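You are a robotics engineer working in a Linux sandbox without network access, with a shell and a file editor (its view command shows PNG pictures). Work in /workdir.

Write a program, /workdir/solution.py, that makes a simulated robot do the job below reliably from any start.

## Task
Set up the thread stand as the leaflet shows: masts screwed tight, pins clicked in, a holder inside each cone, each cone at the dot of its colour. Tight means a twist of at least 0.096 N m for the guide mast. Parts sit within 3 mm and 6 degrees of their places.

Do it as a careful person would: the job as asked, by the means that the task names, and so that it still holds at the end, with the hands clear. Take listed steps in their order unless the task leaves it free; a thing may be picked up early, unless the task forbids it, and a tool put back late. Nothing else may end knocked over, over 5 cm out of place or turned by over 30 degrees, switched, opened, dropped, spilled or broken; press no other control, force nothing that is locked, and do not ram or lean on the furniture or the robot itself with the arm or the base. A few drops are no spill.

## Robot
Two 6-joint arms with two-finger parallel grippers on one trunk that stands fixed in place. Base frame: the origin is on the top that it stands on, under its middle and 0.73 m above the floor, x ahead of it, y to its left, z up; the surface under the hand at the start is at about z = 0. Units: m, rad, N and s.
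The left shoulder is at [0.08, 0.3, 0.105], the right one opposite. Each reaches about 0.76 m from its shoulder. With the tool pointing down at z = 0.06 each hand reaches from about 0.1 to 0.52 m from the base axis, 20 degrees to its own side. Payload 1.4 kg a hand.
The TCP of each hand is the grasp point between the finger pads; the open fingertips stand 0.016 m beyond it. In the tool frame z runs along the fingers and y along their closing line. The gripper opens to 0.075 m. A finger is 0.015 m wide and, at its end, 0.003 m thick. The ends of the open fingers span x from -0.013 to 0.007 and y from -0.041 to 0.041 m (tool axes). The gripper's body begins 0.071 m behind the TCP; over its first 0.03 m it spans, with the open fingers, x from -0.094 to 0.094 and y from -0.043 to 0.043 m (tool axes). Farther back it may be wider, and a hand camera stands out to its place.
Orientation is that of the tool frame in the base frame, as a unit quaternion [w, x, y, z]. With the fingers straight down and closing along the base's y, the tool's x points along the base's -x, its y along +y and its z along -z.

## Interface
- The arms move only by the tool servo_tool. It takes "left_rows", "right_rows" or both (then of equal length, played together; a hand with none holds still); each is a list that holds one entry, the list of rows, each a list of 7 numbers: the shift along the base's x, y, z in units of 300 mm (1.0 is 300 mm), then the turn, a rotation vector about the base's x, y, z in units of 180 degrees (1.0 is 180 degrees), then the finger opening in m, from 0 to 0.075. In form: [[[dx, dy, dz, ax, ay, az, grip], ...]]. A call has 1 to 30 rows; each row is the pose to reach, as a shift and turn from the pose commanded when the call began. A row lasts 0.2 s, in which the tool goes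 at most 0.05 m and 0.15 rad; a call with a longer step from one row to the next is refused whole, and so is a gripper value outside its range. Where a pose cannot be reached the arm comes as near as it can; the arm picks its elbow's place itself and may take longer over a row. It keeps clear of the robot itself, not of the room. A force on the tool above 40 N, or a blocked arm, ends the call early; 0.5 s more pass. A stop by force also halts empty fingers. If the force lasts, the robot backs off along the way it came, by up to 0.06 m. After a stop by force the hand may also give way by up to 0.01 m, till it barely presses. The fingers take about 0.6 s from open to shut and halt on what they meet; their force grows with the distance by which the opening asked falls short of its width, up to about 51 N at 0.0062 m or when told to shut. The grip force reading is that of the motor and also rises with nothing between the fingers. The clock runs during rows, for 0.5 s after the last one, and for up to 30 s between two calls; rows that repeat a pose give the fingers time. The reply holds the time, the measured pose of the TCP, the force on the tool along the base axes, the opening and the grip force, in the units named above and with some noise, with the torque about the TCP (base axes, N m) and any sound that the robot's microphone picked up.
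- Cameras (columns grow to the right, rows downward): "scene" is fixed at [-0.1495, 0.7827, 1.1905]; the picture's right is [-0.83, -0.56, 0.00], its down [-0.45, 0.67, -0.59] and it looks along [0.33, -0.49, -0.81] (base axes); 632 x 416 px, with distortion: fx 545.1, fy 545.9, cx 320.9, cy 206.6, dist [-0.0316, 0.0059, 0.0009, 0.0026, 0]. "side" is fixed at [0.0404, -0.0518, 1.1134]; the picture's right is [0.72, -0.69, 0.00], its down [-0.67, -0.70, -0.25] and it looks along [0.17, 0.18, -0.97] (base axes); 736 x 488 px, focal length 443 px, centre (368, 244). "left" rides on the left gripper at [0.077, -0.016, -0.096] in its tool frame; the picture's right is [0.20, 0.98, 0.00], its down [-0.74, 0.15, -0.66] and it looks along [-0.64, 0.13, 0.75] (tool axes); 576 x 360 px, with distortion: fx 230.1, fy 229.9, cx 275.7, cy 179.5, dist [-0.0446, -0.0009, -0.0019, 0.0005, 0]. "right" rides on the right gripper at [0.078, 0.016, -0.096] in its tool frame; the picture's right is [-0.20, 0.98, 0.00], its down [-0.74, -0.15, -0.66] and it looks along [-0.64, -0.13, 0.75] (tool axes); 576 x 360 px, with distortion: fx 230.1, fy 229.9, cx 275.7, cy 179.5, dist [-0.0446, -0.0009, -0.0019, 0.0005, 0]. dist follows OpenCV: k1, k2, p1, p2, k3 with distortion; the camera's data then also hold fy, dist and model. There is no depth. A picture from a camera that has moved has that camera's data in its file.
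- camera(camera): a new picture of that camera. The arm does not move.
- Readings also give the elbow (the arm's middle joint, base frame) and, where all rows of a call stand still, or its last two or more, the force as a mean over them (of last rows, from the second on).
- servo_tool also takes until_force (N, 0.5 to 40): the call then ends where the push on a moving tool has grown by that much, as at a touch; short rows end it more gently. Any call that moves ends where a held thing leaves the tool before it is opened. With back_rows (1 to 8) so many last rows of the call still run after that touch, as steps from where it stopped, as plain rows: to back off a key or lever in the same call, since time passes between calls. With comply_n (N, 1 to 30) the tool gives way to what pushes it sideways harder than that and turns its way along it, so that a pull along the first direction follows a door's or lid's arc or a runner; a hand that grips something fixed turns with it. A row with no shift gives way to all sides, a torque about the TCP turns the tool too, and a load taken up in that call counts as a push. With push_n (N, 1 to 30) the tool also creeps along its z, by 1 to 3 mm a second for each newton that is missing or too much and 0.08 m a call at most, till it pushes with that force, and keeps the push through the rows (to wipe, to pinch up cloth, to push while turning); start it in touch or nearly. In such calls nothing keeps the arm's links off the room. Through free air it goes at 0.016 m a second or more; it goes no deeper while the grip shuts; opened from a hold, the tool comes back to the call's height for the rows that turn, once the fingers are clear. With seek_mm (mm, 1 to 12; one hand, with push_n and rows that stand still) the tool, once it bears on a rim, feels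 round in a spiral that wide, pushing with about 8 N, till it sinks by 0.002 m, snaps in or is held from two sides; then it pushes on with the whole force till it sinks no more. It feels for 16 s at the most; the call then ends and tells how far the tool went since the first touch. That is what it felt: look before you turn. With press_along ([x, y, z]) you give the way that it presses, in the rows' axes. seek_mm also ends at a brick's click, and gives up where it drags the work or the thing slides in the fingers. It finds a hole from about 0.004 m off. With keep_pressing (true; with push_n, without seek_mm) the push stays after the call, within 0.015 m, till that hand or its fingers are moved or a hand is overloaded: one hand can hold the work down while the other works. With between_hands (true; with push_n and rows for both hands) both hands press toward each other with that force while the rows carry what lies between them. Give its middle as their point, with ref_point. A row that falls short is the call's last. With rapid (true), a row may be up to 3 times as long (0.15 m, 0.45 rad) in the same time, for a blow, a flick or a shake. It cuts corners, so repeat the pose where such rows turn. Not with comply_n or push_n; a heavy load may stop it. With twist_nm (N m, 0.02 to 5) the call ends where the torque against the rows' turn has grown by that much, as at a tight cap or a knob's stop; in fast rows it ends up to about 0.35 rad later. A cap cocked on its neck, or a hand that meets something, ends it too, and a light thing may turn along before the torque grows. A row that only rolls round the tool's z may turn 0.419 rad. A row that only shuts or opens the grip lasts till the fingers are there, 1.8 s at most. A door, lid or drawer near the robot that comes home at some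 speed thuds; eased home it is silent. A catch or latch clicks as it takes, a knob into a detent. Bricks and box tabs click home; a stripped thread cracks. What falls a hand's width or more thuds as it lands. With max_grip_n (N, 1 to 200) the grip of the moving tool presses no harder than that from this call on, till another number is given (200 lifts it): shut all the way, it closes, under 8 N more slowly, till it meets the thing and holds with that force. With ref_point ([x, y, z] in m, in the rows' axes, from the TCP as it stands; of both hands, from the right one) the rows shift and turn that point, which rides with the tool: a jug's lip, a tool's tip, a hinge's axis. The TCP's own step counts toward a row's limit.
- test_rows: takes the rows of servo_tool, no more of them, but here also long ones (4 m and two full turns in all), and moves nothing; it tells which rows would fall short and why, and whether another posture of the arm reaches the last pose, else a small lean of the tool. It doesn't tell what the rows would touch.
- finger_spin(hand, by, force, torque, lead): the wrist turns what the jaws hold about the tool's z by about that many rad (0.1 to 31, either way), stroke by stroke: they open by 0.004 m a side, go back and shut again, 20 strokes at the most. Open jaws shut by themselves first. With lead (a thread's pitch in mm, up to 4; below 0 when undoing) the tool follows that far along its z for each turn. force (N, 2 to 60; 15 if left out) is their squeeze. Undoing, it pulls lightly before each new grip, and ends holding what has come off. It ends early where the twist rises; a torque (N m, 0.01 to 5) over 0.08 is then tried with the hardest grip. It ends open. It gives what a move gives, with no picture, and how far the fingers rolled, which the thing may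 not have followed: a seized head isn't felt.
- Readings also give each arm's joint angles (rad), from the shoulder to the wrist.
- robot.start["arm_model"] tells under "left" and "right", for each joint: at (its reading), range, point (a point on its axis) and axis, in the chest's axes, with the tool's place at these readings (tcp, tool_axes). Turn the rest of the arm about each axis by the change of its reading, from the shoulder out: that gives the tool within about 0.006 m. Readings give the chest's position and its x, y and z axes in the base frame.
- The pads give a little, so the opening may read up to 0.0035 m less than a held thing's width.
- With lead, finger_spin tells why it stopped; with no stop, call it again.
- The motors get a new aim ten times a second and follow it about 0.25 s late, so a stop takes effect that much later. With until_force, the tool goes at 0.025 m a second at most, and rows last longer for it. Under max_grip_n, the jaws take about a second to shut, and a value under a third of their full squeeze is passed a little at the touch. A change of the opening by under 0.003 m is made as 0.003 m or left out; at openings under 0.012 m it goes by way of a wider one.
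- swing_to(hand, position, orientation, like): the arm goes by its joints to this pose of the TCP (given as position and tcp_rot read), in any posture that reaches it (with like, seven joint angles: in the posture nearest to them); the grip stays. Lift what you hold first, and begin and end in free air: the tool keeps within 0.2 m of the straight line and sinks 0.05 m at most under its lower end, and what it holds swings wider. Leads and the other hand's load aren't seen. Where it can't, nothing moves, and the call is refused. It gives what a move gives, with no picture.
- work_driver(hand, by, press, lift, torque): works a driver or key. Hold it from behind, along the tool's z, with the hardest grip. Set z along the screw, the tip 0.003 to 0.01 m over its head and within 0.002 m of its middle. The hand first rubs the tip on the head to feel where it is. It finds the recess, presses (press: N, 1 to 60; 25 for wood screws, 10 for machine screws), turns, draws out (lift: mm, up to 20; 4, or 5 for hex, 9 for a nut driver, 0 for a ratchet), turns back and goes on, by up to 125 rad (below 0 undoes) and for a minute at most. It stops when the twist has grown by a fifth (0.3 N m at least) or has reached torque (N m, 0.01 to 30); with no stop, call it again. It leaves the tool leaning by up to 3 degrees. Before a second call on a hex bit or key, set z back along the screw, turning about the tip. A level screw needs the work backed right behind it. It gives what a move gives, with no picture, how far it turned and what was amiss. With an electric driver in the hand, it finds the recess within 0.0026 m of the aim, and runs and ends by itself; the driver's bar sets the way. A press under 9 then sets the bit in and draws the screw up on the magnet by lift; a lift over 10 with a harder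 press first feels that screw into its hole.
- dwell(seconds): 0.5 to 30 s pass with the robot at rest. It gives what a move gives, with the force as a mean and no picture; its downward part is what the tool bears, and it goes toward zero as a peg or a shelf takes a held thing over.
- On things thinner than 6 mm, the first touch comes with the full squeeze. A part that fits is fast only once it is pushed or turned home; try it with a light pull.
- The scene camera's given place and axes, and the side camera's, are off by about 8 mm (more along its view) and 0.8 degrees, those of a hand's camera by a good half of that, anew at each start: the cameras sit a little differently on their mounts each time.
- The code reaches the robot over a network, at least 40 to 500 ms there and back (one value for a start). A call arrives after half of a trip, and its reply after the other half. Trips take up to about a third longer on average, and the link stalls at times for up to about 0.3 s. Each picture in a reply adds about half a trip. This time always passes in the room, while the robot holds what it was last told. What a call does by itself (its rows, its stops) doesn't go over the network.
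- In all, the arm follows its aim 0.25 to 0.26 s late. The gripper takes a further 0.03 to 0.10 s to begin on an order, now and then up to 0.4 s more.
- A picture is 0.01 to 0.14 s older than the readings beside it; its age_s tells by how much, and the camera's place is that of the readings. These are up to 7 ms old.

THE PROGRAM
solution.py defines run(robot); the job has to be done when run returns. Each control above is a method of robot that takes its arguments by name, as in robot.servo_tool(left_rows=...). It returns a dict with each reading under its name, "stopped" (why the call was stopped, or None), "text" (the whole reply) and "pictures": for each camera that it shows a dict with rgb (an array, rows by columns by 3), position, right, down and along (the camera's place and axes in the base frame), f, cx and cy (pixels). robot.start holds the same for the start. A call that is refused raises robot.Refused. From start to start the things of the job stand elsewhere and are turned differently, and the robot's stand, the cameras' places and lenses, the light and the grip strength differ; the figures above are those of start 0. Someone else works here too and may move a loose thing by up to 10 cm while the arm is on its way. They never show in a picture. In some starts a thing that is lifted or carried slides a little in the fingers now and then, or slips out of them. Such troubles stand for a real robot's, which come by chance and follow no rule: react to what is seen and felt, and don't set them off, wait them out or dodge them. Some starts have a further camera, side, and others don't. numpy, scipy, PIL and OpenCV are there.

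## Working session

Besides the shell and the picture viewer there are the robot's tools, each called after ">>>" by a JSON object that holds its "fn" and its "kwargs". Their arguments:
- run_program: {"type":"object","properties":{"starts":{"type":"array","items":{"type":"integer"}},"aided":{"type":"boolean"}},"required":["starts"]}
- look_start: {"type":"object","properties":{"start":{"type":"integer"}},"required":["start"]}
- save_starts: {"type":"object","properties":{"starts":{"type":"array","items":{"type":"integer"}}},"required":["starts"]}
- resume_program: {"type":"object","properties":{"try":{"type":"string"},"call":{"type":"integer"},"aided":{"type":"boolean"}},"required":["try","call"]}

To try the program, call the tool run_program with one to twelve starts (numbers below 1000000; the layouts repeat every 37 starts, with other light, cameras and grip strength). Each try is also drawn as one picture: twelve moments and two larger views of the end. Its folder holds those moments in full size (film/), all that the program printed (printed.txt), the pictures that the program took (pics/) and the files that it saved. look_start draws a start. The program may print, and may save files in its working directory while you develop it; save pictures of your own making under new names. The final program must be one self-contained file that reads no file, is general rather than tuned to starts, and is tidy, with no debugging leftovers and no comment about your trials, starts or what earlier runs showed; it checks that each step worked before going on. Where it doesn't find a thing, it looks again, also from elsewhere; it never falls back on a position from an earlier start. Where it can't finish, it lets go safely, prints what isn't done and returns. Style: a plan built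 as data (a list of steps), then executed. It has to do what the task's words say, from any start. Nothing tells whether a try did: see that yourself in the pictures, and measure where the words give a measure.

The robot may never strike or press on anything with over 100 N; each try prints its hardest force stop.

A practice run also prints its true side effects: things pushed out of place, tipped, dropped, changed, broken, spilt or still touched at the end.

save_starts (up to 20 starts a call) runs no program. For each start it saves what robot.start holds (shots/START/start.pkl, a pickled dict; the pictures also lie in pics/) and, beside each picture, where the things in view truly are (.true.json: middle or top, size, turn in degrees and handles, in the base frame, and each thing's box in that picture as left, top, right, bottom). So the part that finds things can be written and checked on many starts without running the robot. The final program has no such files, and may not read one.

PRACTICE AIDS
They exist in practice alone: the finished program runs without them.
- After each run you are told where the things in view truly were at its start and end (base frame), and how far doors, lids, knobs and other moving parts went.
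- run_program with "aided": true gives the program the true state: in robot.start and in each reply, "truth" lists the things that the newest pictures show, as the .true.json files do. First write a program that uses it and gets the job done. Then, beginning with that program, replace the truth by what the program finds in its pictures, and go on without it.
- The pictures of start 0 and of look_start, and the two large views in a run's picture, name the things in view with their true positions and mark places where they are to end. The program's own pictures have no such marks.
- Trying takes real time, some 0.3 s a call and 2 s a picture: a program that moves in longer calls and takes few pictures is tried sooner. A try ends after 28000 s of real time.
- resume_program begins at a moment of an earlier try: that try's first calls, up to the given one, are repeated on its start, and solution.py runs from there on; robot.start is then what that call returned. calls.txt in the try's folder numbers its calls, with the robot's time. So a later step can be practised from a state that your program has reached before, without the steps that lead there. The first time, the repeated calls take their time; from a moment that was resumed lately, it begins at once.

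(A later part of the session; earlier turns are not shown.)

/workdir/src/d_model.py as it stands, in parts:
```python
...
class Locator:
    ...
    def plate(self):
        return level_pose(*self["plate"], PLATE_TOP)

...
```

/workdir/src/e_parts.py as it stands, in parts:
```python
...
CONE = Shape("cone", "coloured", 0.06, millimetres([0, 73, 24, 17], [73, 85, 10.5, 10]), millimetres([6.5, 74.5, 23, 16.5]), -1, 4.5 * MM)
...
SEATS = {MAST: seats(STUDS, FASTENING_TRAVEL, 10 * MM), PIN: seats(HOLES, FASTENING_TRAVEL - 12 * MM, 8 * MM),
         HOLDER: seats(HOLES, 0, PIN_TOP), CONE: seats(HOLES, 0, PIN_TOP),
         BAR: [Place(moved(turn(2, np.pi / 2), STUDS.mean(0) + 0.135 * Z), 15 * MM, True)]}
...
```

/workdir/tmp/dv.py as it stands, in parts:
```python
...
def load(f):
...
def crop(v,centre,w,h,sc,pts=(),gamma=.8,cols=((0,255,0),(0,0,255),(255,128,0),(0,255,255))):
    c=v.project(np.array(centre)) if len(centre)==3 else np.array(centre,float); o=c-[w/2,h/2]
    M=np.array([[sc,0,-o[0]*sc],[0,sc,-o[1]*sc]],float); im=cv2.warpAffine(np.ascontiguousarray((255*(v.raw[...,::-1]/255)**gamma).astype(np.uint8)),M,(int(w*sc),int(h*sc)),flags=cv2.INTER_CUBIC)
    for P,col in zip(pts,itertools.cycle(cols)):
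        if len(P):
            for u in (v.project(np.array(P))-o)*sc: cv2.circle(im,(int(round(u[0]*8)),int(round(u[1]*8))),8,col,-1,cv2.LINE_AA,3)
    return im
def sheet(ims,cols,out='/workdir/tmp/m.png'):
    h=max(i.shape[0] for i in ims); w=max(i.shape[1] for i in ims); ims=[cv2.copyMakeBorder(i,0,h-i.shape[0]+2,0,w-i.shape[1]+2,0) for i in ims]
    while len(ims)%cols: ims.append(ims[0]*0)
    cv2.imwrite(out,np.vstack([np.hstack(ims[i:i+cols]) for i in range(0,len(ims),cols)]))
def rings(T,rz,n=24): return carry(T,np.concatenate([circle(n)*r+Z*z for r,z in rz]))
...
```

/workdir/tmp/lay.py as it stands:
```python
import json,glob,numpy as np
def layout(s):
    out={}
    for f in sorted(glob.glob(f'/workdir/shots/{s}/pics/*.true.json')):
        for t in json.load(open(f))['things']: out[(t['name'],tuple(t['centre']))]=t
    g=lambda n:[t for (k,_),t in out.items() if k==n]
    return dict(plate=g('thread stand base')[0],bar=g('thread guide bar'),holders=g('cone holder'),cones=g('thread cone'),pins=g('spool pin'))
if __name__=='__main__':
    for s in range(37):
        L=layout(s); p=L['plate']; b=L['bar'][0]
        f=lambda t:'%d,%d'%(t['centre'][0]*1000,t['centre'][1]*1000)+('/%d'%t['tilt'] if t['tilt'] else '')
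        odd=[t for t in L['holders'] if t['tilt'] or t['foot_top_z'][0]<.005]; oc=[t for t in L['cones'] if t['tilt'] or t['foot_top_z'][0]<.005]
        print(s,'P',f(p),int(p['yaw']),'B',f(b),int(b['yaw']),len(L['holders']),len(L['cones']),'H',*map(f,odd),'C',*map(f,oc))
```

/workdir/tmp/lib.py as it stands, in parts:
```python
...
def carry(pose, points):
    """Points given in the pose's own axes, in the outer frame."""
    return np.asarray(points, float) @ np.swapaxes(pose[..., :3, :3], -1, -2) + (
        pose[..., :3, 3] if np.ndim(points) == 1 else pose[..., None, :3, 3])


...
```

```bash
cd /workdir; cat tmp/trace.py | head -150; cat tmp/dev.py
```

```text
wrap(Stock,'add',lambda s,p:pstr(p)); wrap(Stock,'lose',lambda s,p:pstr(p))
wrap(Stock,'inspect',lambda s,p,*a:pstr(p),lambda s,r,p,*a:f'{len(r)} {pstr(p)}')
wrap(Stock,'refind',None,lambda s,r,p,*a:f'{r} {pstr(p)}')
wrap(Planner,'first_leg',None,lambda s,r,p,g:f'{r.arm.hand} lean {lean(r.grip)} at {mm(carry(r.grip,PAD))} skew {r.grip[2,1]:.2f} '+(f'to {mm(r.places[0].now(s.locator)[:3,3])} {"goal" if r.places[0] is g else "stop"}' if r.places else 'FETCH'))
wrap(Fitter,'watch',None,lambda s,r,a,p,v:pstr(p))
wrap(Fitter,'pick',lambda s,a,p,*r:a.hand+' '+pstr(p),lambda s,r,a,*x:hstr(a))
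wrap(Fitter,'close',None,lambda s,r,a,w,*q:f'w {a.stance.opening*1000:.1f} of {w*1000:.1f}')
wrap(Arm,'settle',None,lambda s,r,*a:f'{r*1000:.1f}')
wrap(Fitter,'regard',lambda s,a,*x,**k:hstr(a),lambda s,r,a,*x,**k:hstr(a))
wrap(Fitter,'put',lambda s,a,p:a.hand,lambda s,p,a,w:f'off {mm(s.offset(a,p))} {tw(p.now(s.locator),a.tool@a.in_hand)[-22:]}')
wrap(Planner,'place_for',None,lambda s,r,a,w:'wanted' if w and r[0] is w[0] else f'OTHER {mm(r[0].now(s.locator)[:3,3])} ax{np.round(r[0].now(s.locator)[:3,2]*100)}')
wrap(Fitter,'touch_off',None,lambda s,r,a,p:hstr(a))
wrap(Fitter,'click',None,lambda s,r,a,p:f'foot {mm((a.tool@a.in_hand)[:3,3])}')
wrap(Fitter,'release',lambda s,a,p,*r:f'off {mm(s.offset(a,p))}')
wrap(Fitter,'screw',lambda s,m:'')
wrap(Planner,'screwing',None,lambda s,r,m:f'{r[0].hand} lean {lean(r[1][0])} n {len(r[1])} door {r[2]}')
_follow=Arm.follow
def follow(s,path,*a,**k):
    r=_follow(s,path,*a,**k); who=sys._getframe(1).f_code.co_name; who2=sys._getframe(2).f_code.co_name
    if who in('dab','click') or who2=='lower' and who=='glide': log(f'      {who} foot',mm(carry(inverse(s.locator.plate),(s.tool@s.in_hand)[:3,3])),'aim',mm(carry(inverse(s.locator.plate),(s.tool_at(path[-1])@s.in_hand)[:3,3])),'F',r[s.hand+'_ft_force'],'rot',np.round(twist(s.tool_at(path[-1]),s.tool)[3:]*1000))
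    if who=='stroke': log(f'      stroke w{s.stance.opening*1000:.1f} M',np.round(np.array(r[s.hand+'_moment'])*100),'miss',tw(s.tool_at(path[-1]),s.tool))
    return r
Arm.follow=follow
wrap(Fitter,'astray',None,lambda s,r,*a:f'{r*1000:.1f}')
wrap(Fitter,'centre',lambda s,a,p:f'off {mm(s.offset(a,p))}',lambda s,r,a,p:f'{tw(p.now(s.locator),a.tool@a.in_hand)}')
wrap(Arm,'may_follow',None,lambda s,r,p:f'{s.hand[0]} {r} own {Room(s,None,OPEN).own_gaps(p[-4:]).min()*1000:.0f}')
import pickle,time,sys,resource
np.set_printoptions(precision=1,suppress=True,linewidth=200)
rad=np.radians
import builtins
def log(*a):
    with open('log.txt','a') as f: builtins.print(*a,file=f)
NV=[0]
_look=Scout.look
def look(s,arm):
    t=time.process_time(); d=s.locator.doubt(arm.hand,arm.stance); n=len(s.views); v=_look(s,arm); lo=s.locator
    pickle.dump(dict(raw=v.raw.astype(np.uint8),depth=v.depth.astype(np.float16),focal=v.focal,centre=v.centre,dist=v.dist,pose=v.pose,tool=v.pose@inverse(lo.mount(arm.hand)),hand=arm.hand,plate=lo.plate,mat=lo.mat,white=s.eyes.whites.get(arm.hand),opening=arm.stance.opening,t=arm.reply['t'],ok=v in s.views,dots=s.eyes.dot_colours,stance=dict(arm.stance.__dict__),parts=[(p.shape.name,p.pose,p.colour) for p in s.world.parts],held=arm.held and (arm.held.shape.name,arm.in_hand,arm.held.colour)),open(f'v{NV[0]:03d}.pkl','wb'))
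    log(f'  v{NV[0]} {arm.hand[0]} t{arm.reply["t"]:.0f} eye',np.round(v.eye*1000).astype(int),f'doubt {d*1000:.0f}>{lo.doubt(arm.hand,arm.stance)*1000:.1f} plate {v.plate_met}/{v.plate_seen} mat {v.mat_met}/{v.mat_seen}','' if v in s.views else 'UNPOSED'); NV[0]+=1
    try: truths(s,arm)
    except Exception as e: log('   truth?',repr(e))
    return v
Scout.look=look
TP=[None]
def truths(s,arm):
    T=getattr(RB[0],'truth',None) or []; T=T['things'] if isinstance(T,dict) else T
    for t in T:
        if t['name']=='thread stand base': TP[0]=level_pose(*t['centre'][:2],rad(t['yaw']+90),PLATE_TOP)
    if TP[0] is None or not arm.held: return
    m=carry(inverse(s.locator.plate),carry(arm.tool@arm.in_hand,arm.held.shape.middle))
    near=[(t['name'].split()[-1],mm(carry(inverse(TP[0]),np.array(t['centre']))),t['tilt']) for t in T if t['name']!='thread stand base']
    log('      truth: held believed',mm(m),*[f'{n}{np.round(c)}t{tl}' for n,c,tl in near if length(c[:2]-mm(m)[:2])<25])
def words(r): return [l for l in r['text'].split('\n') if l and not l.startswith(('t:','left_','right_','chest','head pan')) and 'joints allow' not in l and 'stops so far' not in l]
_read=Arm.read
def read(s,r):
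    w=words(r) if r is not s.robot.start else 0
    if w or r['stopped']: log('    !',s.hand[0],r['t'],r['stopped'],w)
    return _read(s,r)
Arm.read=read

# ---- tracing and checkpoints
import os,traceback
def mm(v): return np.round(np.asarray(v)*1000,1)
def pstr(p): return f'{p.shape.name}{mm(p.foot)} ax{np.round(p.axis*100)}'+('' if p.colour is None else f' hue{np.degrees(np.angle(p.colour)):.0f}')+f' s{p.sureness:.2f}'
class Counted:
    def __init__(s,robot): s.r=robot; s.n=0; s.start=robot.start; s.Refused=robot.Refused; s.t=0
    def __getattr__(s,name):
        f=getattr(s.r,name)
        def g(**k):
            s.n+=1; r=f(**k); s.t=r.get('t',s.t); s.truth=r.get('truth'); return r
        return g
IDS={sh.name:sh for sh in(MAST,PIN,HOLDER,CONE,BAR,RACK)}; IDS.update({f'{sh.name}{i}':p for sh in SEATS for i,p in enumerate(SEATS[sh])}); RIDS={id(v):k for k,v in IDS.items()}
def save(job,name,extra):
    class P(pickle.Pickler):
        def persistent_id(s,o):
            if isinstance(o,Counted): return 'robot'
            if isinstance(o,View): return ('view',{k:(v.astype(np.float16) if k=='depth' else v) for k,v in o.__dict__.items() if k in('raw','depth','focal','centre','dist','pose')},o.white)
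            if isinstance(o,type) and o.__name__ in CLS: return ('cls',o.__name__)
            return RIDS.get(id(o))
    with open(name,'wb') as f: P(f).dump((job,extra))
CLS=[k for k,v in list(globals().items()) if isinstance(v,type) and v.__module__==View.__module__]
def restore(name,robot):
    class U(pickle.Unpickler):
        def persistent_load(s,k):
            if k=='robot': return robot
            if isinstance(k,tuple) and k[0]=='cls': return globals()[k[1]]
            if isinstance(k,tuple):
                v=View.__new__(View); v.__dict__.update(k[1]); v.depth=v.depth.astype(np.float32); v.white=k[2]; return v
            return IDS[k]
    return U(open(name,'rb')).load()
RB=[None]
def wrap(cls,name,before=None,after=None):
    f=getattr(cls,name)
    def g(s,*a,**k):
        if before: log(f'  [{RB[0].n} t{RB[0].t:.0f}] {name}',before(s,*a,**k))
        t=time.process_time(); r=f(s,*a,**k)
        if after: log(f'    {name} ->',after(s,r,*a,**k),f'({time.process_time()-t:.1f}s)')
        return r
    setattr(cls,name,g)
def lean(g): return round(float(np.degrees(np.arctan2(-g[2,0],-g[2,2]))))
def tw(a,b):
    d=twist(a,b); return f'{mm(d[:3])} {np.round(np.degrees(d[3:]),1)}'
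def hstr(arm): 
    h=arm.in_hand; ax=h[:3,0 if arm.held.shape is BAR else 2]
    return f'foot{mm(h[:3,3])} ax{np.round(ax*100,1)} w{arm.stance.opening*1000:.1f}'
exec(open('/workdir/tmp/trace.py').read())
CFG=eval(open('/workdir/tmp/cfg.txt').read())
def run(robot):
    robot=RB[0]=Counted(robot); first=0; t0=time.time()
    if CFG.get('resume'):
        job,(first,robot.n,NV[0])=restore('/workdir/runs/'+CFG['resume'],robot)
        for a in job.arms.values():
            if 'lag' in a.__dict__: a.lags=np.tile(a.__dict__.pop('lag'),(2,1))*.85; a.lags_seen=np.zeros((2,6))
            for k,v in dict(clear_level=None).items(): a.__dict__.setdefault(k,v)
        job.__dict__.setdefault('sockets',[])
        job.finder.world=job.world
    else: job=Job(robot)
    undone=[]
    said=set()
    def pr(*a):
        if sys.exc_info()[0] not in(None,Trouble): log(traceback.format_exc()); a=(*a,'EXC',repr(sys.exc_info()[1])[:100])
        log('!!!',*a); k=str(a).split(': ')[-1]
        if k not in said and len(said)<8 or a[0]=='undone': said.add(k); builtins.print(f't{robot.t:.0f}',*a)
    globals()['print']=pr
    if CFG.get('exp'):
        exec(open('/workdir/tmp/'+CFG['exp']).read(),globals()); return experiment(job)
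    for i,step in list(enumerate(PLAN))[first:CFG.get('last',99)]:
        log(f'== {i} {step.words} call {robot.n} t{robot.t:.0f} real {time.time()-t0:.0f} cpu {time.process_time():.0f} mem {resource.getrusage(0).ru_maxrss//1024}')
        if i and CFG.get('save',1): save(job,f'ck{i:02d}_{robot.n}.pkl',(i,robot.n,NV[0]))
        try: ok=job.carry_out(step)
        except Exception: pr('CRASH'); return
        if not ok:
            undone.append(step.words)
            if CFG.get('halt',1): break
        if i==0:
            for p in job.world.parts: log('   part',pstr(p))
    log(f'== end call {robot.n} t{robot.t:.0f} real {time.time()-t0:.0f}')
    for p in job.world.parts: log('   part',pstr(p))
    pr('undone',undone,'calls',robot.n,'real',round(time.time()-t0))
```

```bash
cd /workdir; awk '/^== 18/,/^== end/' runs/040_start236/log.txt | cut -c1-200 | grep -v 'foot \[' | head -70; grep -n "CONE\b" src/e_parts.py | head -20
```

```text
== 18 put the guide bar on the masts (1 of 1) call 756 t1847 real 3012 cpu 67 mem 312
    first_leg -> right lean 24 at [64.   0.   8.6] skew 0.00 to [ 342.9 -212.8  162. ] goal (0.0s)
  [756 t1847] inspect guide bar[ 420.8 -214.4   16.2] ax[  0.   0. 100.] s0.86
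  v139 r t1864 eye [ 351 -251  243] doubt 2>1.8 plate 35/35 mat 117/196 
  v140 r t1870 eye [ 219 -177  206] doubt 1>1.7 plate 28/57 mat 112/192 
    refind -> True guide bar[ 420.9 -213.8   16.4] ax[  0.   0. 100.] s0.86 (0.1s)
    inspect -> 2 guide bar[ 420.9 -213.8   16.4] ax[  0.   0. 100.] s1.00 (0.5s)
    first_leg -> right lean 24 at [64.   0.   8.6] skew 0.00 to [ 343.  -212.7  162. ] goal (0.0s)
  v141 r t1878 eye [ 406 -279  115] doubt 1>1.7 plate 18/72 mat 80/142 
    watch -> guide bar[ 420.4 -213.7   16.9] ax[  0.   0. 100.] s1.00 (0.3s)
  [765 t1878] pick right guide bar[ 420.4 -213.7   16.9] ax[  0.   0. 100.] s1.00
  v142 r t1881 eye [ 404 -269   87] doubt 1>1.8 plate 6/54 mat 57/98 
    watch -> guide bar[ 420.3 -213.8   16.8] ax[  0.   0. 100.] s1.00 (0.3s)
    settle -> 1.4 (0.0s)
    close -> w 15.4 of 16.0 (0.0s)
    pick -> foot[ 58.2   0.  -15.5] ax[-91.2  -0.   41. ] w15.4 (0.4s)
  [769 t1885] put right
    place_for -> wanted (0.0s)
  v143 r t1889 eye [ 325 -269  260] doubt 1>1.9 plate 27/29 mat 68/113 
  [771 t1889] regard foot[ 58.2   0.  -15.5] ax[-91.2  -0.   41. ] w15.4
    regard -> foot[ 57.4   1.  -15.1] ax[-91.2  -1.4  41.1] w15.4 (0.0s)
  v144 r t1914 eye [ 326 -269  231] doubt 1>1.7 plate 27/41 mat 90/138 
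  [781 t1914] regard foot[ 57.4   1.  -15.1] ax[-91.2  -1.4  41.1] w15.4
    regard -> foot[ 57.    1.  -14.9] ax[-91.1  -1.4  41.1] w15.4 (0.1s)
    put -> off [-0.   1.6 -0.7] -0.7] [ 0.2 -0.5 -0.5] (0.5s)
  [781 t1914] release off [-0.   1.6 -0.7]
  v145 r t1919 eye [ 328 -281  254] doubt 2>1.8 plate 33/46 mat 94/148 
== 19 look the stand over call 785 t1919 real 3151 cpu 69 mem 312
  v146 r t1925 eye [ 150 -243  271] doubt 1>1.5 plate 69/116 mat 89/156 
  v147 r t1929 eye [235 -92 344] doubt 1>1.5 plate 144/171 mat 51/110 
  v148 r t1935 eye [ 251 -348  307] doubt 1>1.2 plate 187/205 mat 91/156 
== 20 take the hands clear call 791 t1935 real 3166 cpu 70 mem 312
== end call 792 t1942 real 3170
132:CONE = Shape("cone", "coloured", 0.06, millimetres([0, 73, 24, 17], [73, 85, 10.5, 10]), millimetres([6.5, 74.5, 23, 16.5]), -1, 4.5 * MM)
139:TELLTALES = {MAST: (COLLAR,), PIN: (PLUG,), HOLDER: (HOLDER, BORE), CONE: (CONE,), BAR: (EYELETS,)}
166:         HOLDER: seats(HOLES, 0, PIN_TOP), CONE: seats(HOLES, 0, PIN_TOP),
399:        if fallen and shape in (CONE, HOLDER):
412:        if shape in (CONE, HOLDER) or shape in RODS and fallen:
```

```bash
cd /workdir; cat > tmp/a_.py <<'E'
from dv import *
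ims=[]
for n in (136,137,138,147,146):
    v=load(f'/workdir/runs/040_start236/v{n:03d}.pkl')
    T=v.plate@SEATS[CONE][0].pose
    Ts=[v.plate@s.pose for s in SEATS[CONE]]
    T=min(Ts,key=lambda T:abs(T[1,3]+.075))
    ims.append(crop(v,carry(T,np.array([0,0,.04])),130,130,3.5,[rings(T,[(.024,0),(.023,.0065),(.0165,.0745),(.010,.085)],36)]))
sheet(ims,3)
E
cd tmp; python3 a_.py; sed -n 100,175p ../src/e_parts.py
```

```text
            steps = (2 * np.arange(count)[:, None] + 1 - count) / count * np.eye(3)[along]
            for side, level in itertools.product((-1, 1), repeat=2):
                faces = np.array([np.eye(3)[1 - along] * side, Z * level])
                facing = (eyes - self.middle) @ faces.T > abs(faces) @ self.half
                shows = (facing[:, 0] != facing[:, 1])[:, None, None]
                piece = np.eye(3)[along] * 2 * self.half / count * (1, 5)[along]
                pieces.append(((steps + faces.sum(0)) * self.half + self.middle, piece * shows, faces.sum(0)))
        return [np.concatenate(column, 1) for column in zip(*(np.broadcast_arrays(*piece) for piece in pieces))]


class Rings(Shape):
    """Circles in the top of a part, lighter than what is round them or, with way -1, darker."""

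    def __init__(self, middles, radius, way):
        super().__init__("rings", "white", 0, np.zeros((1, 4)))
        ring = np.tile(circle(12), (len(middles), 1))
        self.lines = np.repeat(middles, 12, 0) + ring * radius, np.cross(Z, ring) * radius * np.pi / 6, ring * way

    def outline(self, eyes):
        points, pieces, outward = (np.broadcast_to(column, (len(eyes), *column.shape)) for column in self.lines)
        return points, pieces * (eyes[:, None, 2:] > points[..., 2:]), outward


def millimetres(*rows):
    return np.array(rows) * MM


MAST = Shape("mast", "shiny", 0.08, millimetres([0, 16, 8.5, 8.5], [16, 135, 7.5, 7.5], [135, 150, 3, 3]),
             millimetres([0, 135, 7.6, 7.5], [135, 150, 3, 3]))
PIN = Shape("pin", "shiny", 0.025, millimetres([0, 60, 4, 4], [60, 68, 4, 2.2]), millimetres([0, 66, 3.9, 3.9]))
RODS = (MAST, PIN)
HOLDER = Shape("holder", "dark", 0.01, millimetres([0, 28, 13, 9]))
CONE = Shape("cone", "coloured", 0.06, millimetres([0, 73, 24, 17], [73, 85, 10.5, 10]), millimetres([6.5, 74.5, 23, 16.5]), -1, 4.5 * MM)
BAR = BoxShape("guide bar", "dark", 0.06, (330, 16, 8))
COLLAR = Shape("collar", "shiny", 0, millimetres([0, 16, 8.3, 8.3]), covered=1)
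PLUG = Shape("plug", "dark", 0, millimetres([0, 12, 3.6, 3.7]), covered=1)
SHANK = Shape("shank", "shiny", 0, millimetres([12, 64, 3.9, 3.9]))
BORE, EYELETS = Rings([Z * HOLDER.height], 4.4 * MM, -1), Rings(np.outer(STATIONS, X) + Z * BAR.height, 4.9 * MM, 1)
# What shows best of a part that the hand holds.
TELLTALES = {MAST: (COLLAR,), PIN: (PLUG,), HOLDER: (HOLDER, BORE), CONE: (CONE,), BAR: (EYELETS,)}
RACK = BoxShape("rack of pins", "coloured", 0.05, (214, 32, 12))
RACK_HOLES = np.outer(np.arange(-2, 3), X * 0.045)
WOOD = 0.42 * np.exp(0.63j)


@dataclass(eq=False)
class Place:
    """Where a part may be let go; for a seat on the plate, in the plate's frame.

    mouth: how far above that the part comes free of the hole, stud or pin.
    """
    pose: np.ndarray
    mouth: float = 0.0
    on_plate: bool = False

    def now(self, locator):
        return locator.plate @ self.pose if self.on_plate else self.pose


def seats(points, level, mouth):
    return [Place(frame([x, y, level]), mouth, True) for x, y, _ in points]


FASTENING_TRAVEL = 4 * MM
PIN_TOP = PIN.height - 12 * MM
SEATS = {MAST: seats(STUDS, FASTENING_TRAVEL, 10 * MM), PIN: seats(HOLES, FASTENING_TRAVEL - 12 * MM, 8 * MM),
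         HOLDER: seats(HOLES, 0, PIN_TOP), CONE: seats(HOLES, 0, PIN_TOP),
         BAR: [Place(moved(turn(2, np.pi / 2), STUDS.mean(0) + 0.135 * Z), 15 * MM, True)]}


@dataclass(eq=False)
class Part:
    """mouth: how far it has to rise to come free. seat: its Place on the plate, and local its pose there.

    fallen: it may have come to rest in any way. propped: it rests on or against other things.
    origin: the Place where it was first found.
```

View /workdir/tmp/m.png

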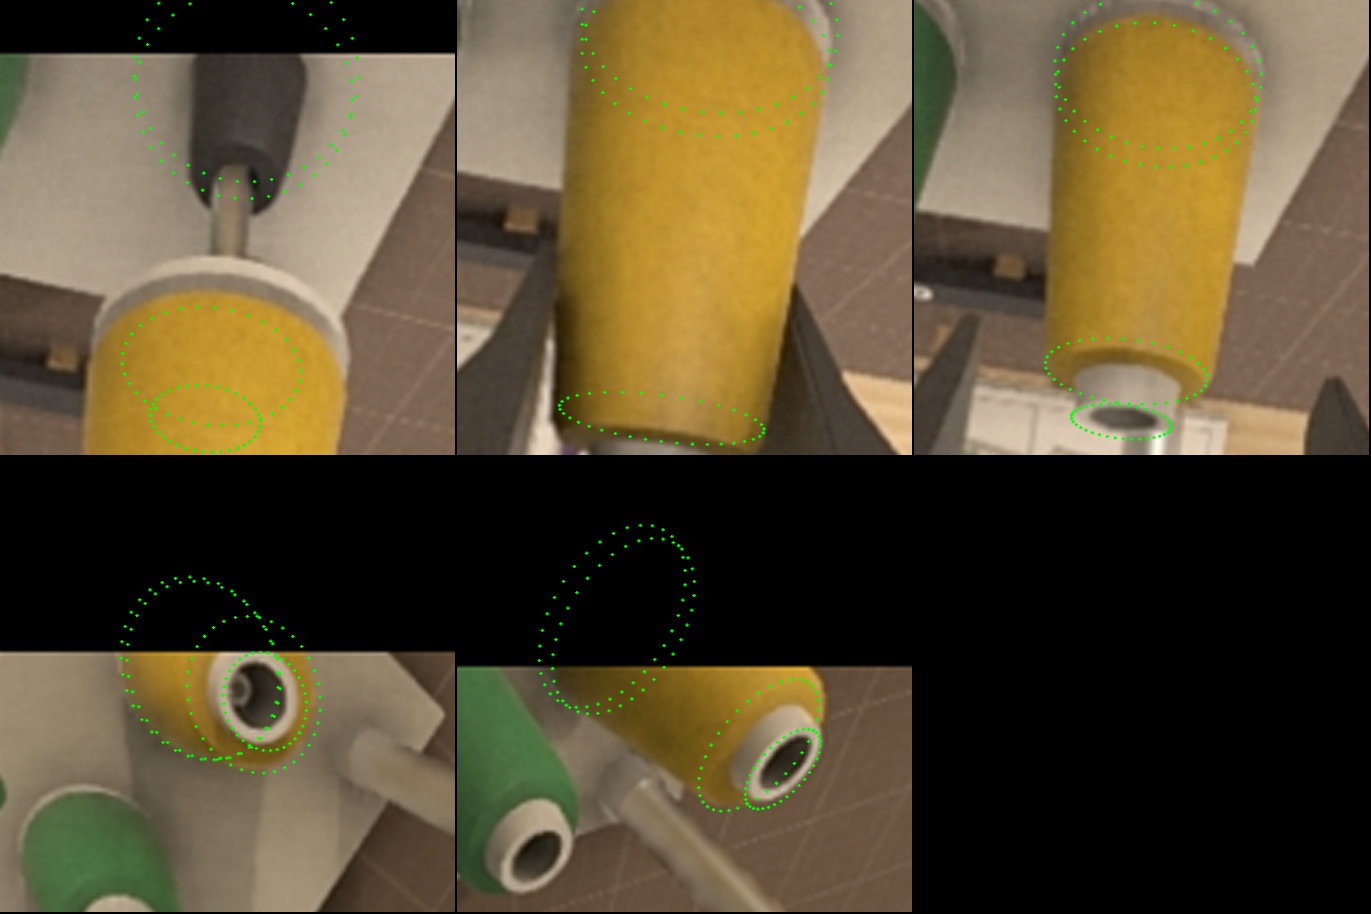

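```bash
cd /workdir; sed -n 1,99p src/e_parts.py; sed -n 175,330p src/e_parts.py
```

```text
# ---------------------------------------------------------------- the parts
# A part's frame lies in its foot, z along its axis. The bar lies along its x.

def beads(start, end, radius, pitch=None):
    """Spheres along a line: x, y, z and radius."""
    start, end = np.asarray(start, float), np.asarray(end, float)
    count = int(np.ceil(length(end - start) / (pitch or 1.3 * radius))) + 1
    return np.c_[np.linspace(start, end, count), np.full(count, radius)]


def rod_beads(rods):
    """Rods are rows of two ends and two radii."""
    return np.concatenate([beads(rod[:3], rod[3:6], (rod[6] + rod[7]) / 2) for rod in np.asarray(rods)])


@dataclass(eq=False)
class Shape:
    """A round part as a stack of frusta: lower z, upper z, lower radius, upper radius.

    drawn: the frusta whose outline shows in a picture, if not the same.
    finish: "dark", "white", "coloured" or "shiny".
    covered: the end, -1 or 1, whose face is hidden by something else, the rim of which lies rim farther out.
    """
    name: str
    finish: str
    mass: float
    frusta: np.ndarray
    drawn: np.ndarray = None
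    covered: int = 0
    rim: float = 0.0

    @property
    def height(self):
        return self.frusta[:, 1].max()

    @property
    def middle(self):
        return Z * self.height / 2

    def radius(self, z):
        return np.interp(z, self.frusta[:, :2].ravel(), self.frusta[:, 2:].ravel())

    def level_of(self, width):
        """How far from its foot a tapered part has this width."""
        return np.interp(-width / 2, -self.frusta[:, 2:].ravel(), self.frusta[:, :2].ravel())

    def rods(self):
        return np.array([[0, 0, low, 0, 0, high, wide, narrow] for low, high, wide, narrow in self.frusta])

    def hulls(self):
        return [np.r_[circle(12) * wide + Z * low, circle(12) * narrow + Z * high] for low, high, wide, narrow in self.frusta]

    def core(self):
        """Points well inside the part, toward its ends."""
        return np.outer([0.3, 0.55, 0.8] if self.finish == "shiny" else [0.2, 0.7], Z * self.height)

    def outline(self, eyes):
        """For eyes in the part's frame: runs of three points on the outline, each point with
        the piece of line that it stands for and a direction that leads out of the part."""
        toward, away, level = np.arctan2(eyes[:, 1:2], eyes[:, :1]), length(eyes[:, None, :2]), eyes[:, 2:]
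        pieces = []
        for low, high, wide, narrow in self.frusta if self.drawn is None else self.drawn:
            slope = (narrow - wide) / (high - low)
            half = np.arccos(np.clip((wide + slope * (level - low)) / away, -1, 1))
            count = 3 * int(np.ceil((high - low) / 0.022))
            z = (low + (np.arange(count) + 0.5) / count * (high - low))[:, None]
            for side in (-1, 1):
                out = radial(toward + side * half)
                pieces.append((out * (wide + slope * (z - low)) + z * Z, (out * slope + Z) * (high - low) / count, out))
            count = 6 if wide > 8 * MM else 3
            for z, radius, way in ((low, wide, -1), (high, narrow, 1)):
                beyond = (level - z) * way > 0
                capped, z = beyond & (way != self.covered), (z + way * self.rim * beyond * (way == self.covered))[..., None]
                arc = np.where(capped, np.pi - half, half)
                out = radial(toward + np.pi * capped + arc * (2 * np.arange(count) + 1 - count) / count)
                along = np.cross(Z, out) * radius * 2 * arc[..., None] / count
                pieces.append((out * radius + z * Z, along, out * (way * slope if way == self.covered else 1) + way * Z))
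        return [np.concatenate(column, 1) for column in zip(*(np.broadcast_arrays(*piece) for piece in pieces))]


class BoxShape(Shape):
    """A flat box that lies along its x."""

    def __init__(self, name, finish, mass, size):
        self.half = np.array(size) * MM / 2
        super().__init__(name, finish, mass, np.array([[0, 2 * self.half[2], self.half[1], self.half[1]]]))

    def rods(self):
        return np.array([[*(self.half * [-1, 0, 1]), *(self.half * [1, 0, 1]), self.half[1], self.half[1]]])

    def core(self):
        return self.half * lattice([-0.9, -0.45, 0.45, 0.9], [0], [1.5])

    def hulls(self):
        return [box_corners(self.half * [low, -1, 0], self.half * [low + 0.25, 1, 2]) for low in np.arange(-1, 1, 0.25)]

    def outline(self, eyes):
        pieces = []
        for along, count in enumerate((24, 3)):
    origin: the Place where it was first found.
    sureness: how well the pictures bear it out at present; trusted: they have done so beyond doubt.
    """
    shape: Shape
    pose: np.ndarray
    colour: complex = None
    mouth: float = 0.0
    seat: Place = None
    local: np.ndarray = None
    origin: Place = None
    fastened: bool = False
    fallen: bool = False
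    propped: bool = False
    sureness: float = 0.0
    trusted: bool = False

    @property
    def foot(self):
        return self.pose[:3, 3]

    @property
    def axis(self):
        return self.pose[:3, 2]

    @property
    def middle(self):
        return carry(self.pose, self.shape.middle)

    @property
    def upright(self):
        return self.axis[2] > 0.8

    @property
    def lying(self):
        return abs(self.axis[2]) < 0.7

    @property
    def signs(self):
        """The shapes by which it shows in a picture."""
        return (self.shape,) if self.shape is not PIN else (SHANK,) if self.mouth else (PIN, PLUG)

    def rods(self):
        rods = self.shape.rods()
        return np.c_[carry(self.pose, rods[:, :3]), carry(self.pose, rods[:, 3:6]), rods[:, 6:]]


# ---------------------------------------------------------------- parts in pictures

@functools.lru_cache(32)
def likeness(view, finish, colour):
    """The image in which a finish shows best. For a dark, grey or coloured one it tells
    how much each pixel is like it: 1 at the most, about 0 if unlike."""
    if finish in ("shiny", "white"):
        return np.log(view.rgb) if finish == "shiny" else view.light
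    tint = cv2.GaussianBlur(np.log(view.rgb), (0, 0), 0.7)
    tint = chroma(tint.reshape(-1, 3)).reshape(tint.shape[:2])
    if finish == "dark":
        away = np.hypot(abs(tint + 0.02j) / 0.22, np.maximum(view.light + 1.3, 0) / 0.8)
    elif finish == "grey":
        away = np.hypot(abs(tint) / 0.4, np.minimum(view.light + 0.6, 0) / 0.6)
    else:
        away = np.hypot(np.maximum(1 - (tint / colour).real, 0), 1.5 * (tint / colour).imag) * max(1, 0.7 / abs(colour) - 0.3)
    return (1 - np.log2(1 + np.minimum(away, 1.7))).astype(np.float32)


def evidence(view, shape, colour, poses, blur, sharp):
    """For each pose: the pixels of its outline that the picture bears out, that are in sight, and all.

    The picture is probed blur pixels inside and outside the outline. sharp: a strong edge
    counts more than a faint one, which tells its place better than whether it is there.
    """
    eyes = carry(inverse(poses), view.eye)
    points, pieces, outward = shape.outline(eyes)
    sights = points - eyes[:, None]
    distance = length(sights)
    across = np.cross(pieces, sights) * (view.focal[0] / distance ** 2)[..., None]
    weight = length(across)
    step = unit(across) * (np.sign(dot(across, outward)) * blur * distance / view.focal[0])[..., None]
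    inner, outer = view.project(carry(poses, points - step)), view.project(carry(poses, points + step))
    seen = np.minimum(*(sample(view.depth, pixels, cv2.INTER_NEAREST) for pixels in (inner, outer))) > distance
    image = np.atleast_3d(likeness(view, shape.finish, colour))
    inside, outside = (sample(image, pixels).reshape(len(poses), -1, 3, image.shape[2]) for pixels in (inner, outer))
    steps = inside - outside
    if shape.finish == "shiny":
        contrast = (length(steps - 0.6 * steps.mean(-1, keepdims=True)).min(2) / 0.06) ** 2
        fit = (np.log1p(contrast) / 3 if sharp else contrast / (contrast + 1)) * (abs(chroma(inside.mean(2))) < 0.55)
    else:
        fit = np.tanh(steps / (0.7 if sharp else 0.4)).mean((2, 3))
    runs = weight.reshape(len(poses), -1, 3).sum(2)
    in_sight = runs * seen.reshape(len(poses), -1, 3).all(2)
    return np.array([(fit * in_sight).sum(1), in_sight.sum(1), runs.sum(1)])


def support(views, signs, colour, poses, blur=1.2, sharp=False):
    """The evidence of several views for all the signs of a part together."""
    total = np.zeros((3, len(poses)))
    middles = carry(poses, signs[0].middle)
    for view, shape in itertools.product(views, signs):
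        ahead = unit(middles - view.eye) @ view.pose[:3, 2]
        near = np.flatnonzero((ahead > 0.45) & (length(middles - view.eye) < 0.5))
        for first in range(0, len(near), 2000):
            batch = near[first:first + 2000]
            total[:, batch] += evidence(view, shape, colour, poses[batch], blur, sharp)
    return total


def share(total, doubt=30):
    """The share of the outline in sight that is borne out; little to go by counts against it."""
    return total[0] / (total[1] + doubt)


def missing(view, part, least):
    """Whether a picture has a part's place in plain sight, and bears out less than this share of it even roughly."""
    shifts = lattice(*[span(3 * MM, 1.5 * MM)] * 3)
    good, in_sight, whole = support([view], part.signs, part.colour, moved(part.pose, shifts), 3)
    return np.median(in_sight) > max(40, 0.6 * np.median(whole)) and (good < least * np.maximum(in_sight, 40)).all()


def best_pose(views, signs, colour, moves, spreads, chance, firmness=2):
    """Fit a part to pictures. moves(steps) gives poses for steps that are about spreads in size.

    Gives the pose and its merit. firmness: what it costs to go beyond the spreads.
    """
    middle, cover = np.zeros(len(spreads)), np.eye(len(spreads))
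    widest = 1.5 if signs[0].finish == "shiny" else 3
    for blur in (3, 2.2, 1.5, 1.2, 1.1, 1.0):
        steps = np.r_[[middle], chance.multivariate_normal(middle, cover, 60 * len(spreads))]
        good, in_sight, _ = support(views, signs, colour, moves(steps * spreads), min(blur, widest), blur < 1.5)
        merit = good - 0.25 * in_sight - firmness * np.log1p(steps ** 2).sum(1)
        best = steps[np.argsort(-merit)[:6 * len(spreads)]]
        middle, cover = best.mean(0), 1.5 * np.cov(best.T) + 0.1 * cover
    return moves(middle[None] * spreads)[0], merit.max()


class Finder:
    """Finds the parts that rest on the table in pictures whose poses are known."""

    def __init__(self, world, chance):
        self.world, self.locator, self.chance = world, world.locator, chance

    def ground(self, points):
        """The level of what lies under points, the loose bar and the rack included."""
        levels = self.locator.floor(points)
        for part in self.world.parts:
            if part.shape in (BAR, RACK) and not part.seat:
                levels = np.where(within(part.pose, part.shape.half[:2], points), part.foot[2] + part.shape.height, levels)
        return levels

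    def sunk(self, shape, poses):
        """How deep a part in these poses would lie in the table, the mat or the plate."""
        corners = carry(poses, np.concatenate(shape.hulls()))
        return (self.locator.floor(corners) - corners[..., 2]).max(-1, keepdims=True)

    def rested(self, shape, middles, attitudes):
        """Poses with these attitudes, their middles over middles, let down on what is under them."""
        poses = moved(attitudes, middles - carry(attitudes, shape.middle))
```

```bash
cd /workdir; cat src/i_look.py; cat src/c_view.py
```

```text
# ---------------------------------------------------------------- getting about and looking

FOLDED, PARKED = np.array([[0, -0.55, 1.95, 1.2, 0, 0], [0, -0.1, 1.7, 1.4, 0, 0]])
TALLEST, TALLEST_LOOSE = 0.18, 0.11
KEPT_VIEWS = 30


class Scout:
    """Takes the arms from place to place, and their cameras to where they see what is wanted."""

    def __init__(self, robot):
        self.robot = robot
        self.eyes = Eyes(robot.start)
        self.locator = self.eyes.locator
        self.arms = {hand: Arm(robot, hand, self.eyes) for hand in HANDS}
        self.world = World(self.locator, self.arms)
        self.chance = np.random.default_rng(0)
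        self.views, self.errand = [], None
        self.lid = TALLEST

    def room(self, arm):
        held = arm.held
        return Room(arm, self.world.obstacles(arm.hand, (held,)), arm.stance.opening, held and held.shape, arm.in_hand, self.lid)

    def withdraw(self, arm):
        """Take the hand out from among the parts: by the way, or up to the level, that was noted for that."""
        arm.anchor()
        way, level, arm.way_out, arm.clear_level = arm.way_out, arm.clear_level, None, None
        if way is not None:
            arm.glide(arm.tool @ way, 0.01)
        elif level is not None and level > arm.tool[2, 3] + 2 * MM:
            arm.glide(moved(arm.tool, Z * (level - arm.tool[2, 3])), 0.01)
        arm.check_hold()

    def travel(self, arm, joints, alone=True):
        """Take an arm to a posture; alone: the other arm gets out of the way first."""
        for other in self.arms.values():
            if alone and other is not arm:
                self.park(other)
        self.withdraw(arm)
        self.errand = (arm, joints) if alone else self.errand
        reply = arm.follow(eased(self.room(arm).route(arm.joints, joints)), rest=1, free=True)
        arm.check_hold()
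        if reply["stopped"] or abs(arm.joints - joints).max() > 0.12:
            raise Trouble(f"the {arm.hand} arm did not get through")

    def park(self, arm):
        if abs(arm.joints - arm.rest).max() > 0.15:
            self.travel(arm, arm.rest, alone=False)

    def choose_rest(self, arm):
        """Turn the arm outward as far as there is room, its elbow out of the other arm's way."""
        yaws = np.outer(np.linspace(1.4, 0, 8) * HANDS[arm.hand], np.eye(6)[0])
        postures = np.r_[PARKED + yaws[:4], FOLDED + yaws]
        gaps = Room(arm, self.world.obstacles(arm.hand), OPEN).clearance(postures)
        arm.rest = postures[np.argmax(np.minimum(gaps, 0.03))]

    def look(self, arm):
        view = View(self.robot.camera(camera=arm.hand)["pictures"][arm.hand])
        arm.note(view.pose @ inverse(self.locator.mounts[arm.hand]))
        held = [carry(arm.in_hand, hull) for hull in arm.held.shape.hulls()] if arm.held else []
        spheres = rod_beads(self.world.rods(arm.hand, (arm.held,)))
        if self.eyes.take_in(view, arm.hand, arm.stance, spheres, held):
            self.views = self.views[-KEPT_VIEWS:] + [view]
            if self.world.mat_known:
                self.world.note_leaflet(view)
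        for part in self.world.parts:
            if part.seat:
                part.pose = self.locator.plate @ part.local
        return view

    def sight(self, arm, cameras, targets, distance):
        """How well each camera sees each target, a target being points that all have to show."""
        lens = self.eyes.lens(arm.hand, arm.stance.opening)
        points = targets.reshape(-1, 3)
        local = carry(inverse(cameras), points)
        away = length(local)
        steep = (cameras[:, None, 2, 3] - points[:, 2]) / away
        quality = lens.sees(local) * np.clip(2.5 - 1.5 * away / distance, 0, 1) * np.clip(4 * steep - 1.2, 0, 1)
        return quality.reshape(len(cameras), *targets.shape[:2]).min(2)

    def vantage(self, arm, targets, weights, distance, earlier):
        """The posture that shows most of the targets, away from earlier views, and its worth."""
        count, chance, mount = 8000, self.chance, self.locator.mount(arm.hand)
        middles = targets.mean(1)[chance.choice(len(targets), count, p=weights / weights.sum())]
        away = middles - arm_root(arm.hand)
        yaw, lean, roll = chance.uniform([-1.6, -0.5, -2], [1.6, 1.1, 2], (count, 3)).T
        tools = turn(2, np.arctan2(away[:, 1], away[:, 0]) + yaw) @ turn(1, -lean) @ turn(2, roll) @ turn(1, np.pi)
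        rays = unit(chance.uniform([-0.7, -0.55, 1], [0.7, 0.05, 1], (count, 3))) * chance.uniform(0.7, 1.15, (count, 1))
        tools = moved(tools, middles - carry(tools, carry(mount, rays * distance)[:, None])[:, 0])
        postures = arm.solve(tools)
        usable = np.flatnonzero(arm.room(postures) > 0.06)[:900]
        postures, cameras = postures[usable], tools[usable] @ mount
        worth = self.sight(arm, cameras, targets, distance) @ weights
        for view in earlier:
            worth *= 1 - 0.9 * np.exp(-(length(cameras[:, :3, 3] - view.eye) / (0.45 * distance)) ** 2)
        worth /= 1 + 0.6 * length((postures - arm.joints) * JOINT_SWEEP)
        room = Room(arm, self.world.obstacles(arm.hand, parked=True), arm.stance.opening, lid=self.lid)
        order = np.argsort(-worth)
        for first in range(0, len(order), 48):
            batch = order[first:first + 48]
            for best in batch[(room.gaps(postures[batch]) > [0.02, 0]).all(1)][:1]:
                return postures[best], worth[best]
        return None, 0

    def tour(self, arms, targets, weights, distance, most, fading=0.3, earlier=()):
        """Yield views of the targets; what has been seen counts less for the next one."""
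        weights, views = np.array(weights, float), list(earlier)
        for _ in range(most):
            offers = {arm: self.vantage(arm, targets, weights, distance, views) for arm in arms}
            arm = max(offers, key=lambda arm: offers[arm][1])
            if not offers[arm][1]:
                return
            try:
                self.travel(arm, offers[arm][0])
            except Trouble:
                continue
            views.append(self.look(arm))
            weights *= 1 - (1 - fading) * self.sight(arm, views[-1].pose[None], targets, distance)[0]
            yield views[-1]

    def raise_hands(self):
        for arm in [arm for arm in self.arms.values() if arm.rest is not FOLDED]:
            arm.anchor()
            start = forward(arm.hand, arm.rest)[:3, 3]
            inward = unit((arm_root(arm.hand) - start) * [1, 1, 0])
            arm.glide(leaning_tool(arm.hand, start + 0.06 * inward + 0.08 * Z, 0.35), 0.02)
            arm.rest = FOLDED

    def get_bearings(self):
        """Find the plate and the mat with both hands, and learn how the arms err."""
        for arm in self.arms.values():
            places = lattice(np.arange(0.16, 0.37, 0.04), span(0.3, 0.04), [PLATE_TOP])
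            rows = places[:, None] + DOTS[::2, 1:2] * Y * 1.15
            if self.eyes.whites:
                rows = carry(self.locator.plate, DOTS)[:, None]
            for _ in self.tour([arm], rows, np.ones(len(rows)), 0.45, 16):
                if arm.hand in self.eyes.whites:
                    break
            else:
                raise Trouble(f"the {arm.hand} hand's camera does not find the base plate")
            spots = carry(self.locator.plate, lattice(span(0.06, 0.06), span(0.18, 0.045), [0]))[:, None]
            list(self.tour([arm], spots, np.ones(len(spots)), 0.32, 4, fading=0.6))
        if self.locator.mat is None:
            raise Trouble("the mat is not found")


# ---------------------------------------------------------------- pictures

def chroma(log_rgb):
    """A colour without its brightness, as a complex number: its angle is the hue."""
    return log_rgb @ np.exp(2j * np.pi * np.arange(3) / 3)


class View:
    """One picture with its lens and the pose of its camera.

    depth tells for each pixel how far the sight is free of the things that are known.
    """

    def __init__(self, picture):
        self.raw = np.asarray(picture["rgb"])[..., :3].astype(np.uint8)
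        self.focal = np.array([picture["f"], picture.get("fy", picture["f"])])
        self.centre = np.array([picture["cx"], picture["cy"]])
        self.dist = np.array(picture.get("dist", np.zeros(5)), float)
        u, _, v = np.linalg.svd(np.array([picture["right"], picture["down"], picture["along"]]).T)
        self.pose = frame(picture["position"], u @ v)
        self.depth = np.zeros(self.raw.shape[:2], np.float32)
        self.depth[3:-3, 3:-3] = 9
        self.white = np.percentile(self.raw[::4, ::4].reshape(-1, 3), 95, axis=0)

    @property
    def rgb(self):
        """The colours, scaled so that white is 1. What is too bright for the camera counts as white."""
        rgb = (self.raw + np.float32(2)) / np.float32(self.white + 2)
        glaring = self.raw > 252
        rgb[glaring] = np.maximum.reduce(cv2.split(rgb))[glaring.nonzero()[:2]]
        return rgb

    @property
    def light(self):
        return np.log(self.rgb @ np.full(3, 1 / 3, np.float32))

    @property
    def whiteness(self):
        return cv2.GaussianBlur(np.minimum.reduce(cv2.split(self.rgb)), (0, 0), 0.6)

    @property
    def eye(self):
        return self.pose[:3, 3]

    def project(self, points):
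        """Pixels of points; far outside the picture for what the lens does not take in."""
        local = (points - self.eye) @ self.pose[:3, :3]
        depth = np.maximum(local[..., 2], 1e-3)
        x, y = np.clip(local[..., 0] / depth, -2, 2), np.clip(local[..., 1] / depth, -1.5, 1.5)
        k1, k2, p1, p2, k3 = self.dist
        r2 = x * x + y * y
        radial = 1 + np.minimum(r2, 3) * (k1 + np.minimum(r2, 3) * (k2 + np.minimum(r2, 3) * k3))
        bent = np.stack([x * radial + 2 * p1 * x * y + p2 * (r2 + 2 * x * x),
                         y * radial + 2 * p2 * x * y + p1 * (r2 + 2 * y * y)], -1)
        return bent * self.focal + self.centre

    def rays(self, pixels):
        flat = ((np.asarray(pixels, float) - self.centre) / self.focal).reshape(-1, 1, 2)
        flat = (cv2.undistortPoints(flat, np.eye(3), self.dist) if len(flat) else flat)[:, 0]
        return unit(np.c_[flat, np.ones(len(flat))] @ self.pose[:3, :3].T)

    def on_level(self, pixels, z):
        """Where the rays of pixels meet the level z."""
        rays = self.rays(pixels)
        return self.eye + rays * ((z - self.eye[2]) / np.minimum(rays[:, 2:], -0.02))

    def gradient(self, points, normals):
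        """Pixels that each point moves along its normal in the picture, per metre in space."""
        return np.stack([dot(self.project(points + 1e-5 * step) - self.project(points - 1e-5 * step), normals)
                         for step in (X, Y, Z)], -1) / 2e-5

    def across(self, points, along, toward):
        """Pixels of points on lines, and the lines' normals in the picture on the side of toward."""
        pixels = self.project(points)
        tangents = unit(self.project(points + 1e-4 * along) - pixels)
        normals = tangents[..., ::-1] * [-1, 1]
        side = np.sign(dot(self.project(points + 1e-4 * toward) - pixels, normals))
        return pixels, normals * side[..., None]

    def sees(self, points):
        return sample(self.depth, self.project(points), cv2.INTER_NEAREST) > length(points - self.eye)

    def hide_hull(self, corners, grow):
        """Leave out the pixels of a convex body close to the camera."""
        hull = cv2.convexHull(np.round(self.project(corners)).astype(np.int32))
        cv2.fillConvexPoly(self.depth, hull, 0)
        cv2.polylines(self.depth, [hull], True, 0, 2 * grow + 1)

    def hide_behind(self, spheres):
        """Leave out what lies behind these spheres."""
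        ahead = (spheres[:, :3] - self.eye) @ self.pose[:3, 2]
        spheres, ahead = spheres[ahead > 2 * spheres[:, 3]], ahead[ahead > 2 * spheres[:, 3]]
        ends, depth = length(spheres[:, :3] - self.eye) + 2 * spheres[:, 3], np.full_like(self.depth, 9)
        pixels, sizes = self.project(spheres[:, :3]), self.focal[0] * spheres[:, 3] / ahead
        for i in np.argsort(-ends):
            cv2.circle(depth, np.round(pixels[i]).astype(int).tolist(), int(sizes[i]), ends[i], -1)
        self.depth = np.minimum(self.depth, depth)


def sample(image, pixels, how=cv2.INTER_LINEAR):
    """The image at any array of pixels, interpolated; zero outside it."""
    pixels = np.asarray(pixels, np.float32)
    count, width = pixels.size // 2, 1024
    rows = np.zeros(((count // width + 1) * width, 2), np.float32)
    rows[:count] = pixels.reshape(-1, 2)
    values = cv2.remap(image, rows.reshape(-1, width, 2), None, how)
    return values.reshape((-1,) + image.shape[2:])[:count].reshape(pixels.shape[:-1] + image.shape[2:])


def profiles(image, pixels, normals, reach, smear=0.0):
    """The image along each normal in quarter pixels, averaged sideways by smear pixels."""
    steps = span(reach, 0.25)[:, None, None] * normals[:, None, None]
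    sideways = span(smear, 1.5)[:, None] * (normals[:, ::-1] * [-1, 1])[:, None, None]
    return sample(image, pixels[:, None, None] + steps + sideways).mean(2)


def peaks(response):
    """The offset in pixels and the height of the strongest peak in each profile."""
    offsets = (np.arange(response.shape[1]) - response.shape[1] // 2) * 0.25
    best, height = response.argmax(1), response.max(1)
    weight = np.clip(response - 0.5 * height[:, None], 0, None) * (abs(offsets - offsets[best, None]) < 2)
    inside = (best > 0) & (best < len(offsets) - 1)
    return weight @ offsets / (weight.sum(1) + 1e-9), height * inside


def find_edges(image, pixels, normals, reach):
    """The steps from bright to dark along the normals: offsets and heights."""
    values = profiles(image, pixels, normals, reach + 0.5)
    return peaks(values[:, :-4] - values[:, 4:])


def find_ridges(image, pixels, normals, reach):
    """The thin bright lines across the normals: offsets and heights."""
    values = profiles(image, pixels, normals, reach + 2, smear=3)
    before, middle, after = values[:, :-16], values[:, 8:-8], values[:, 16:]
    return peaks(middle - (before + after) / 2 - abs(before - after) / 4)
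```

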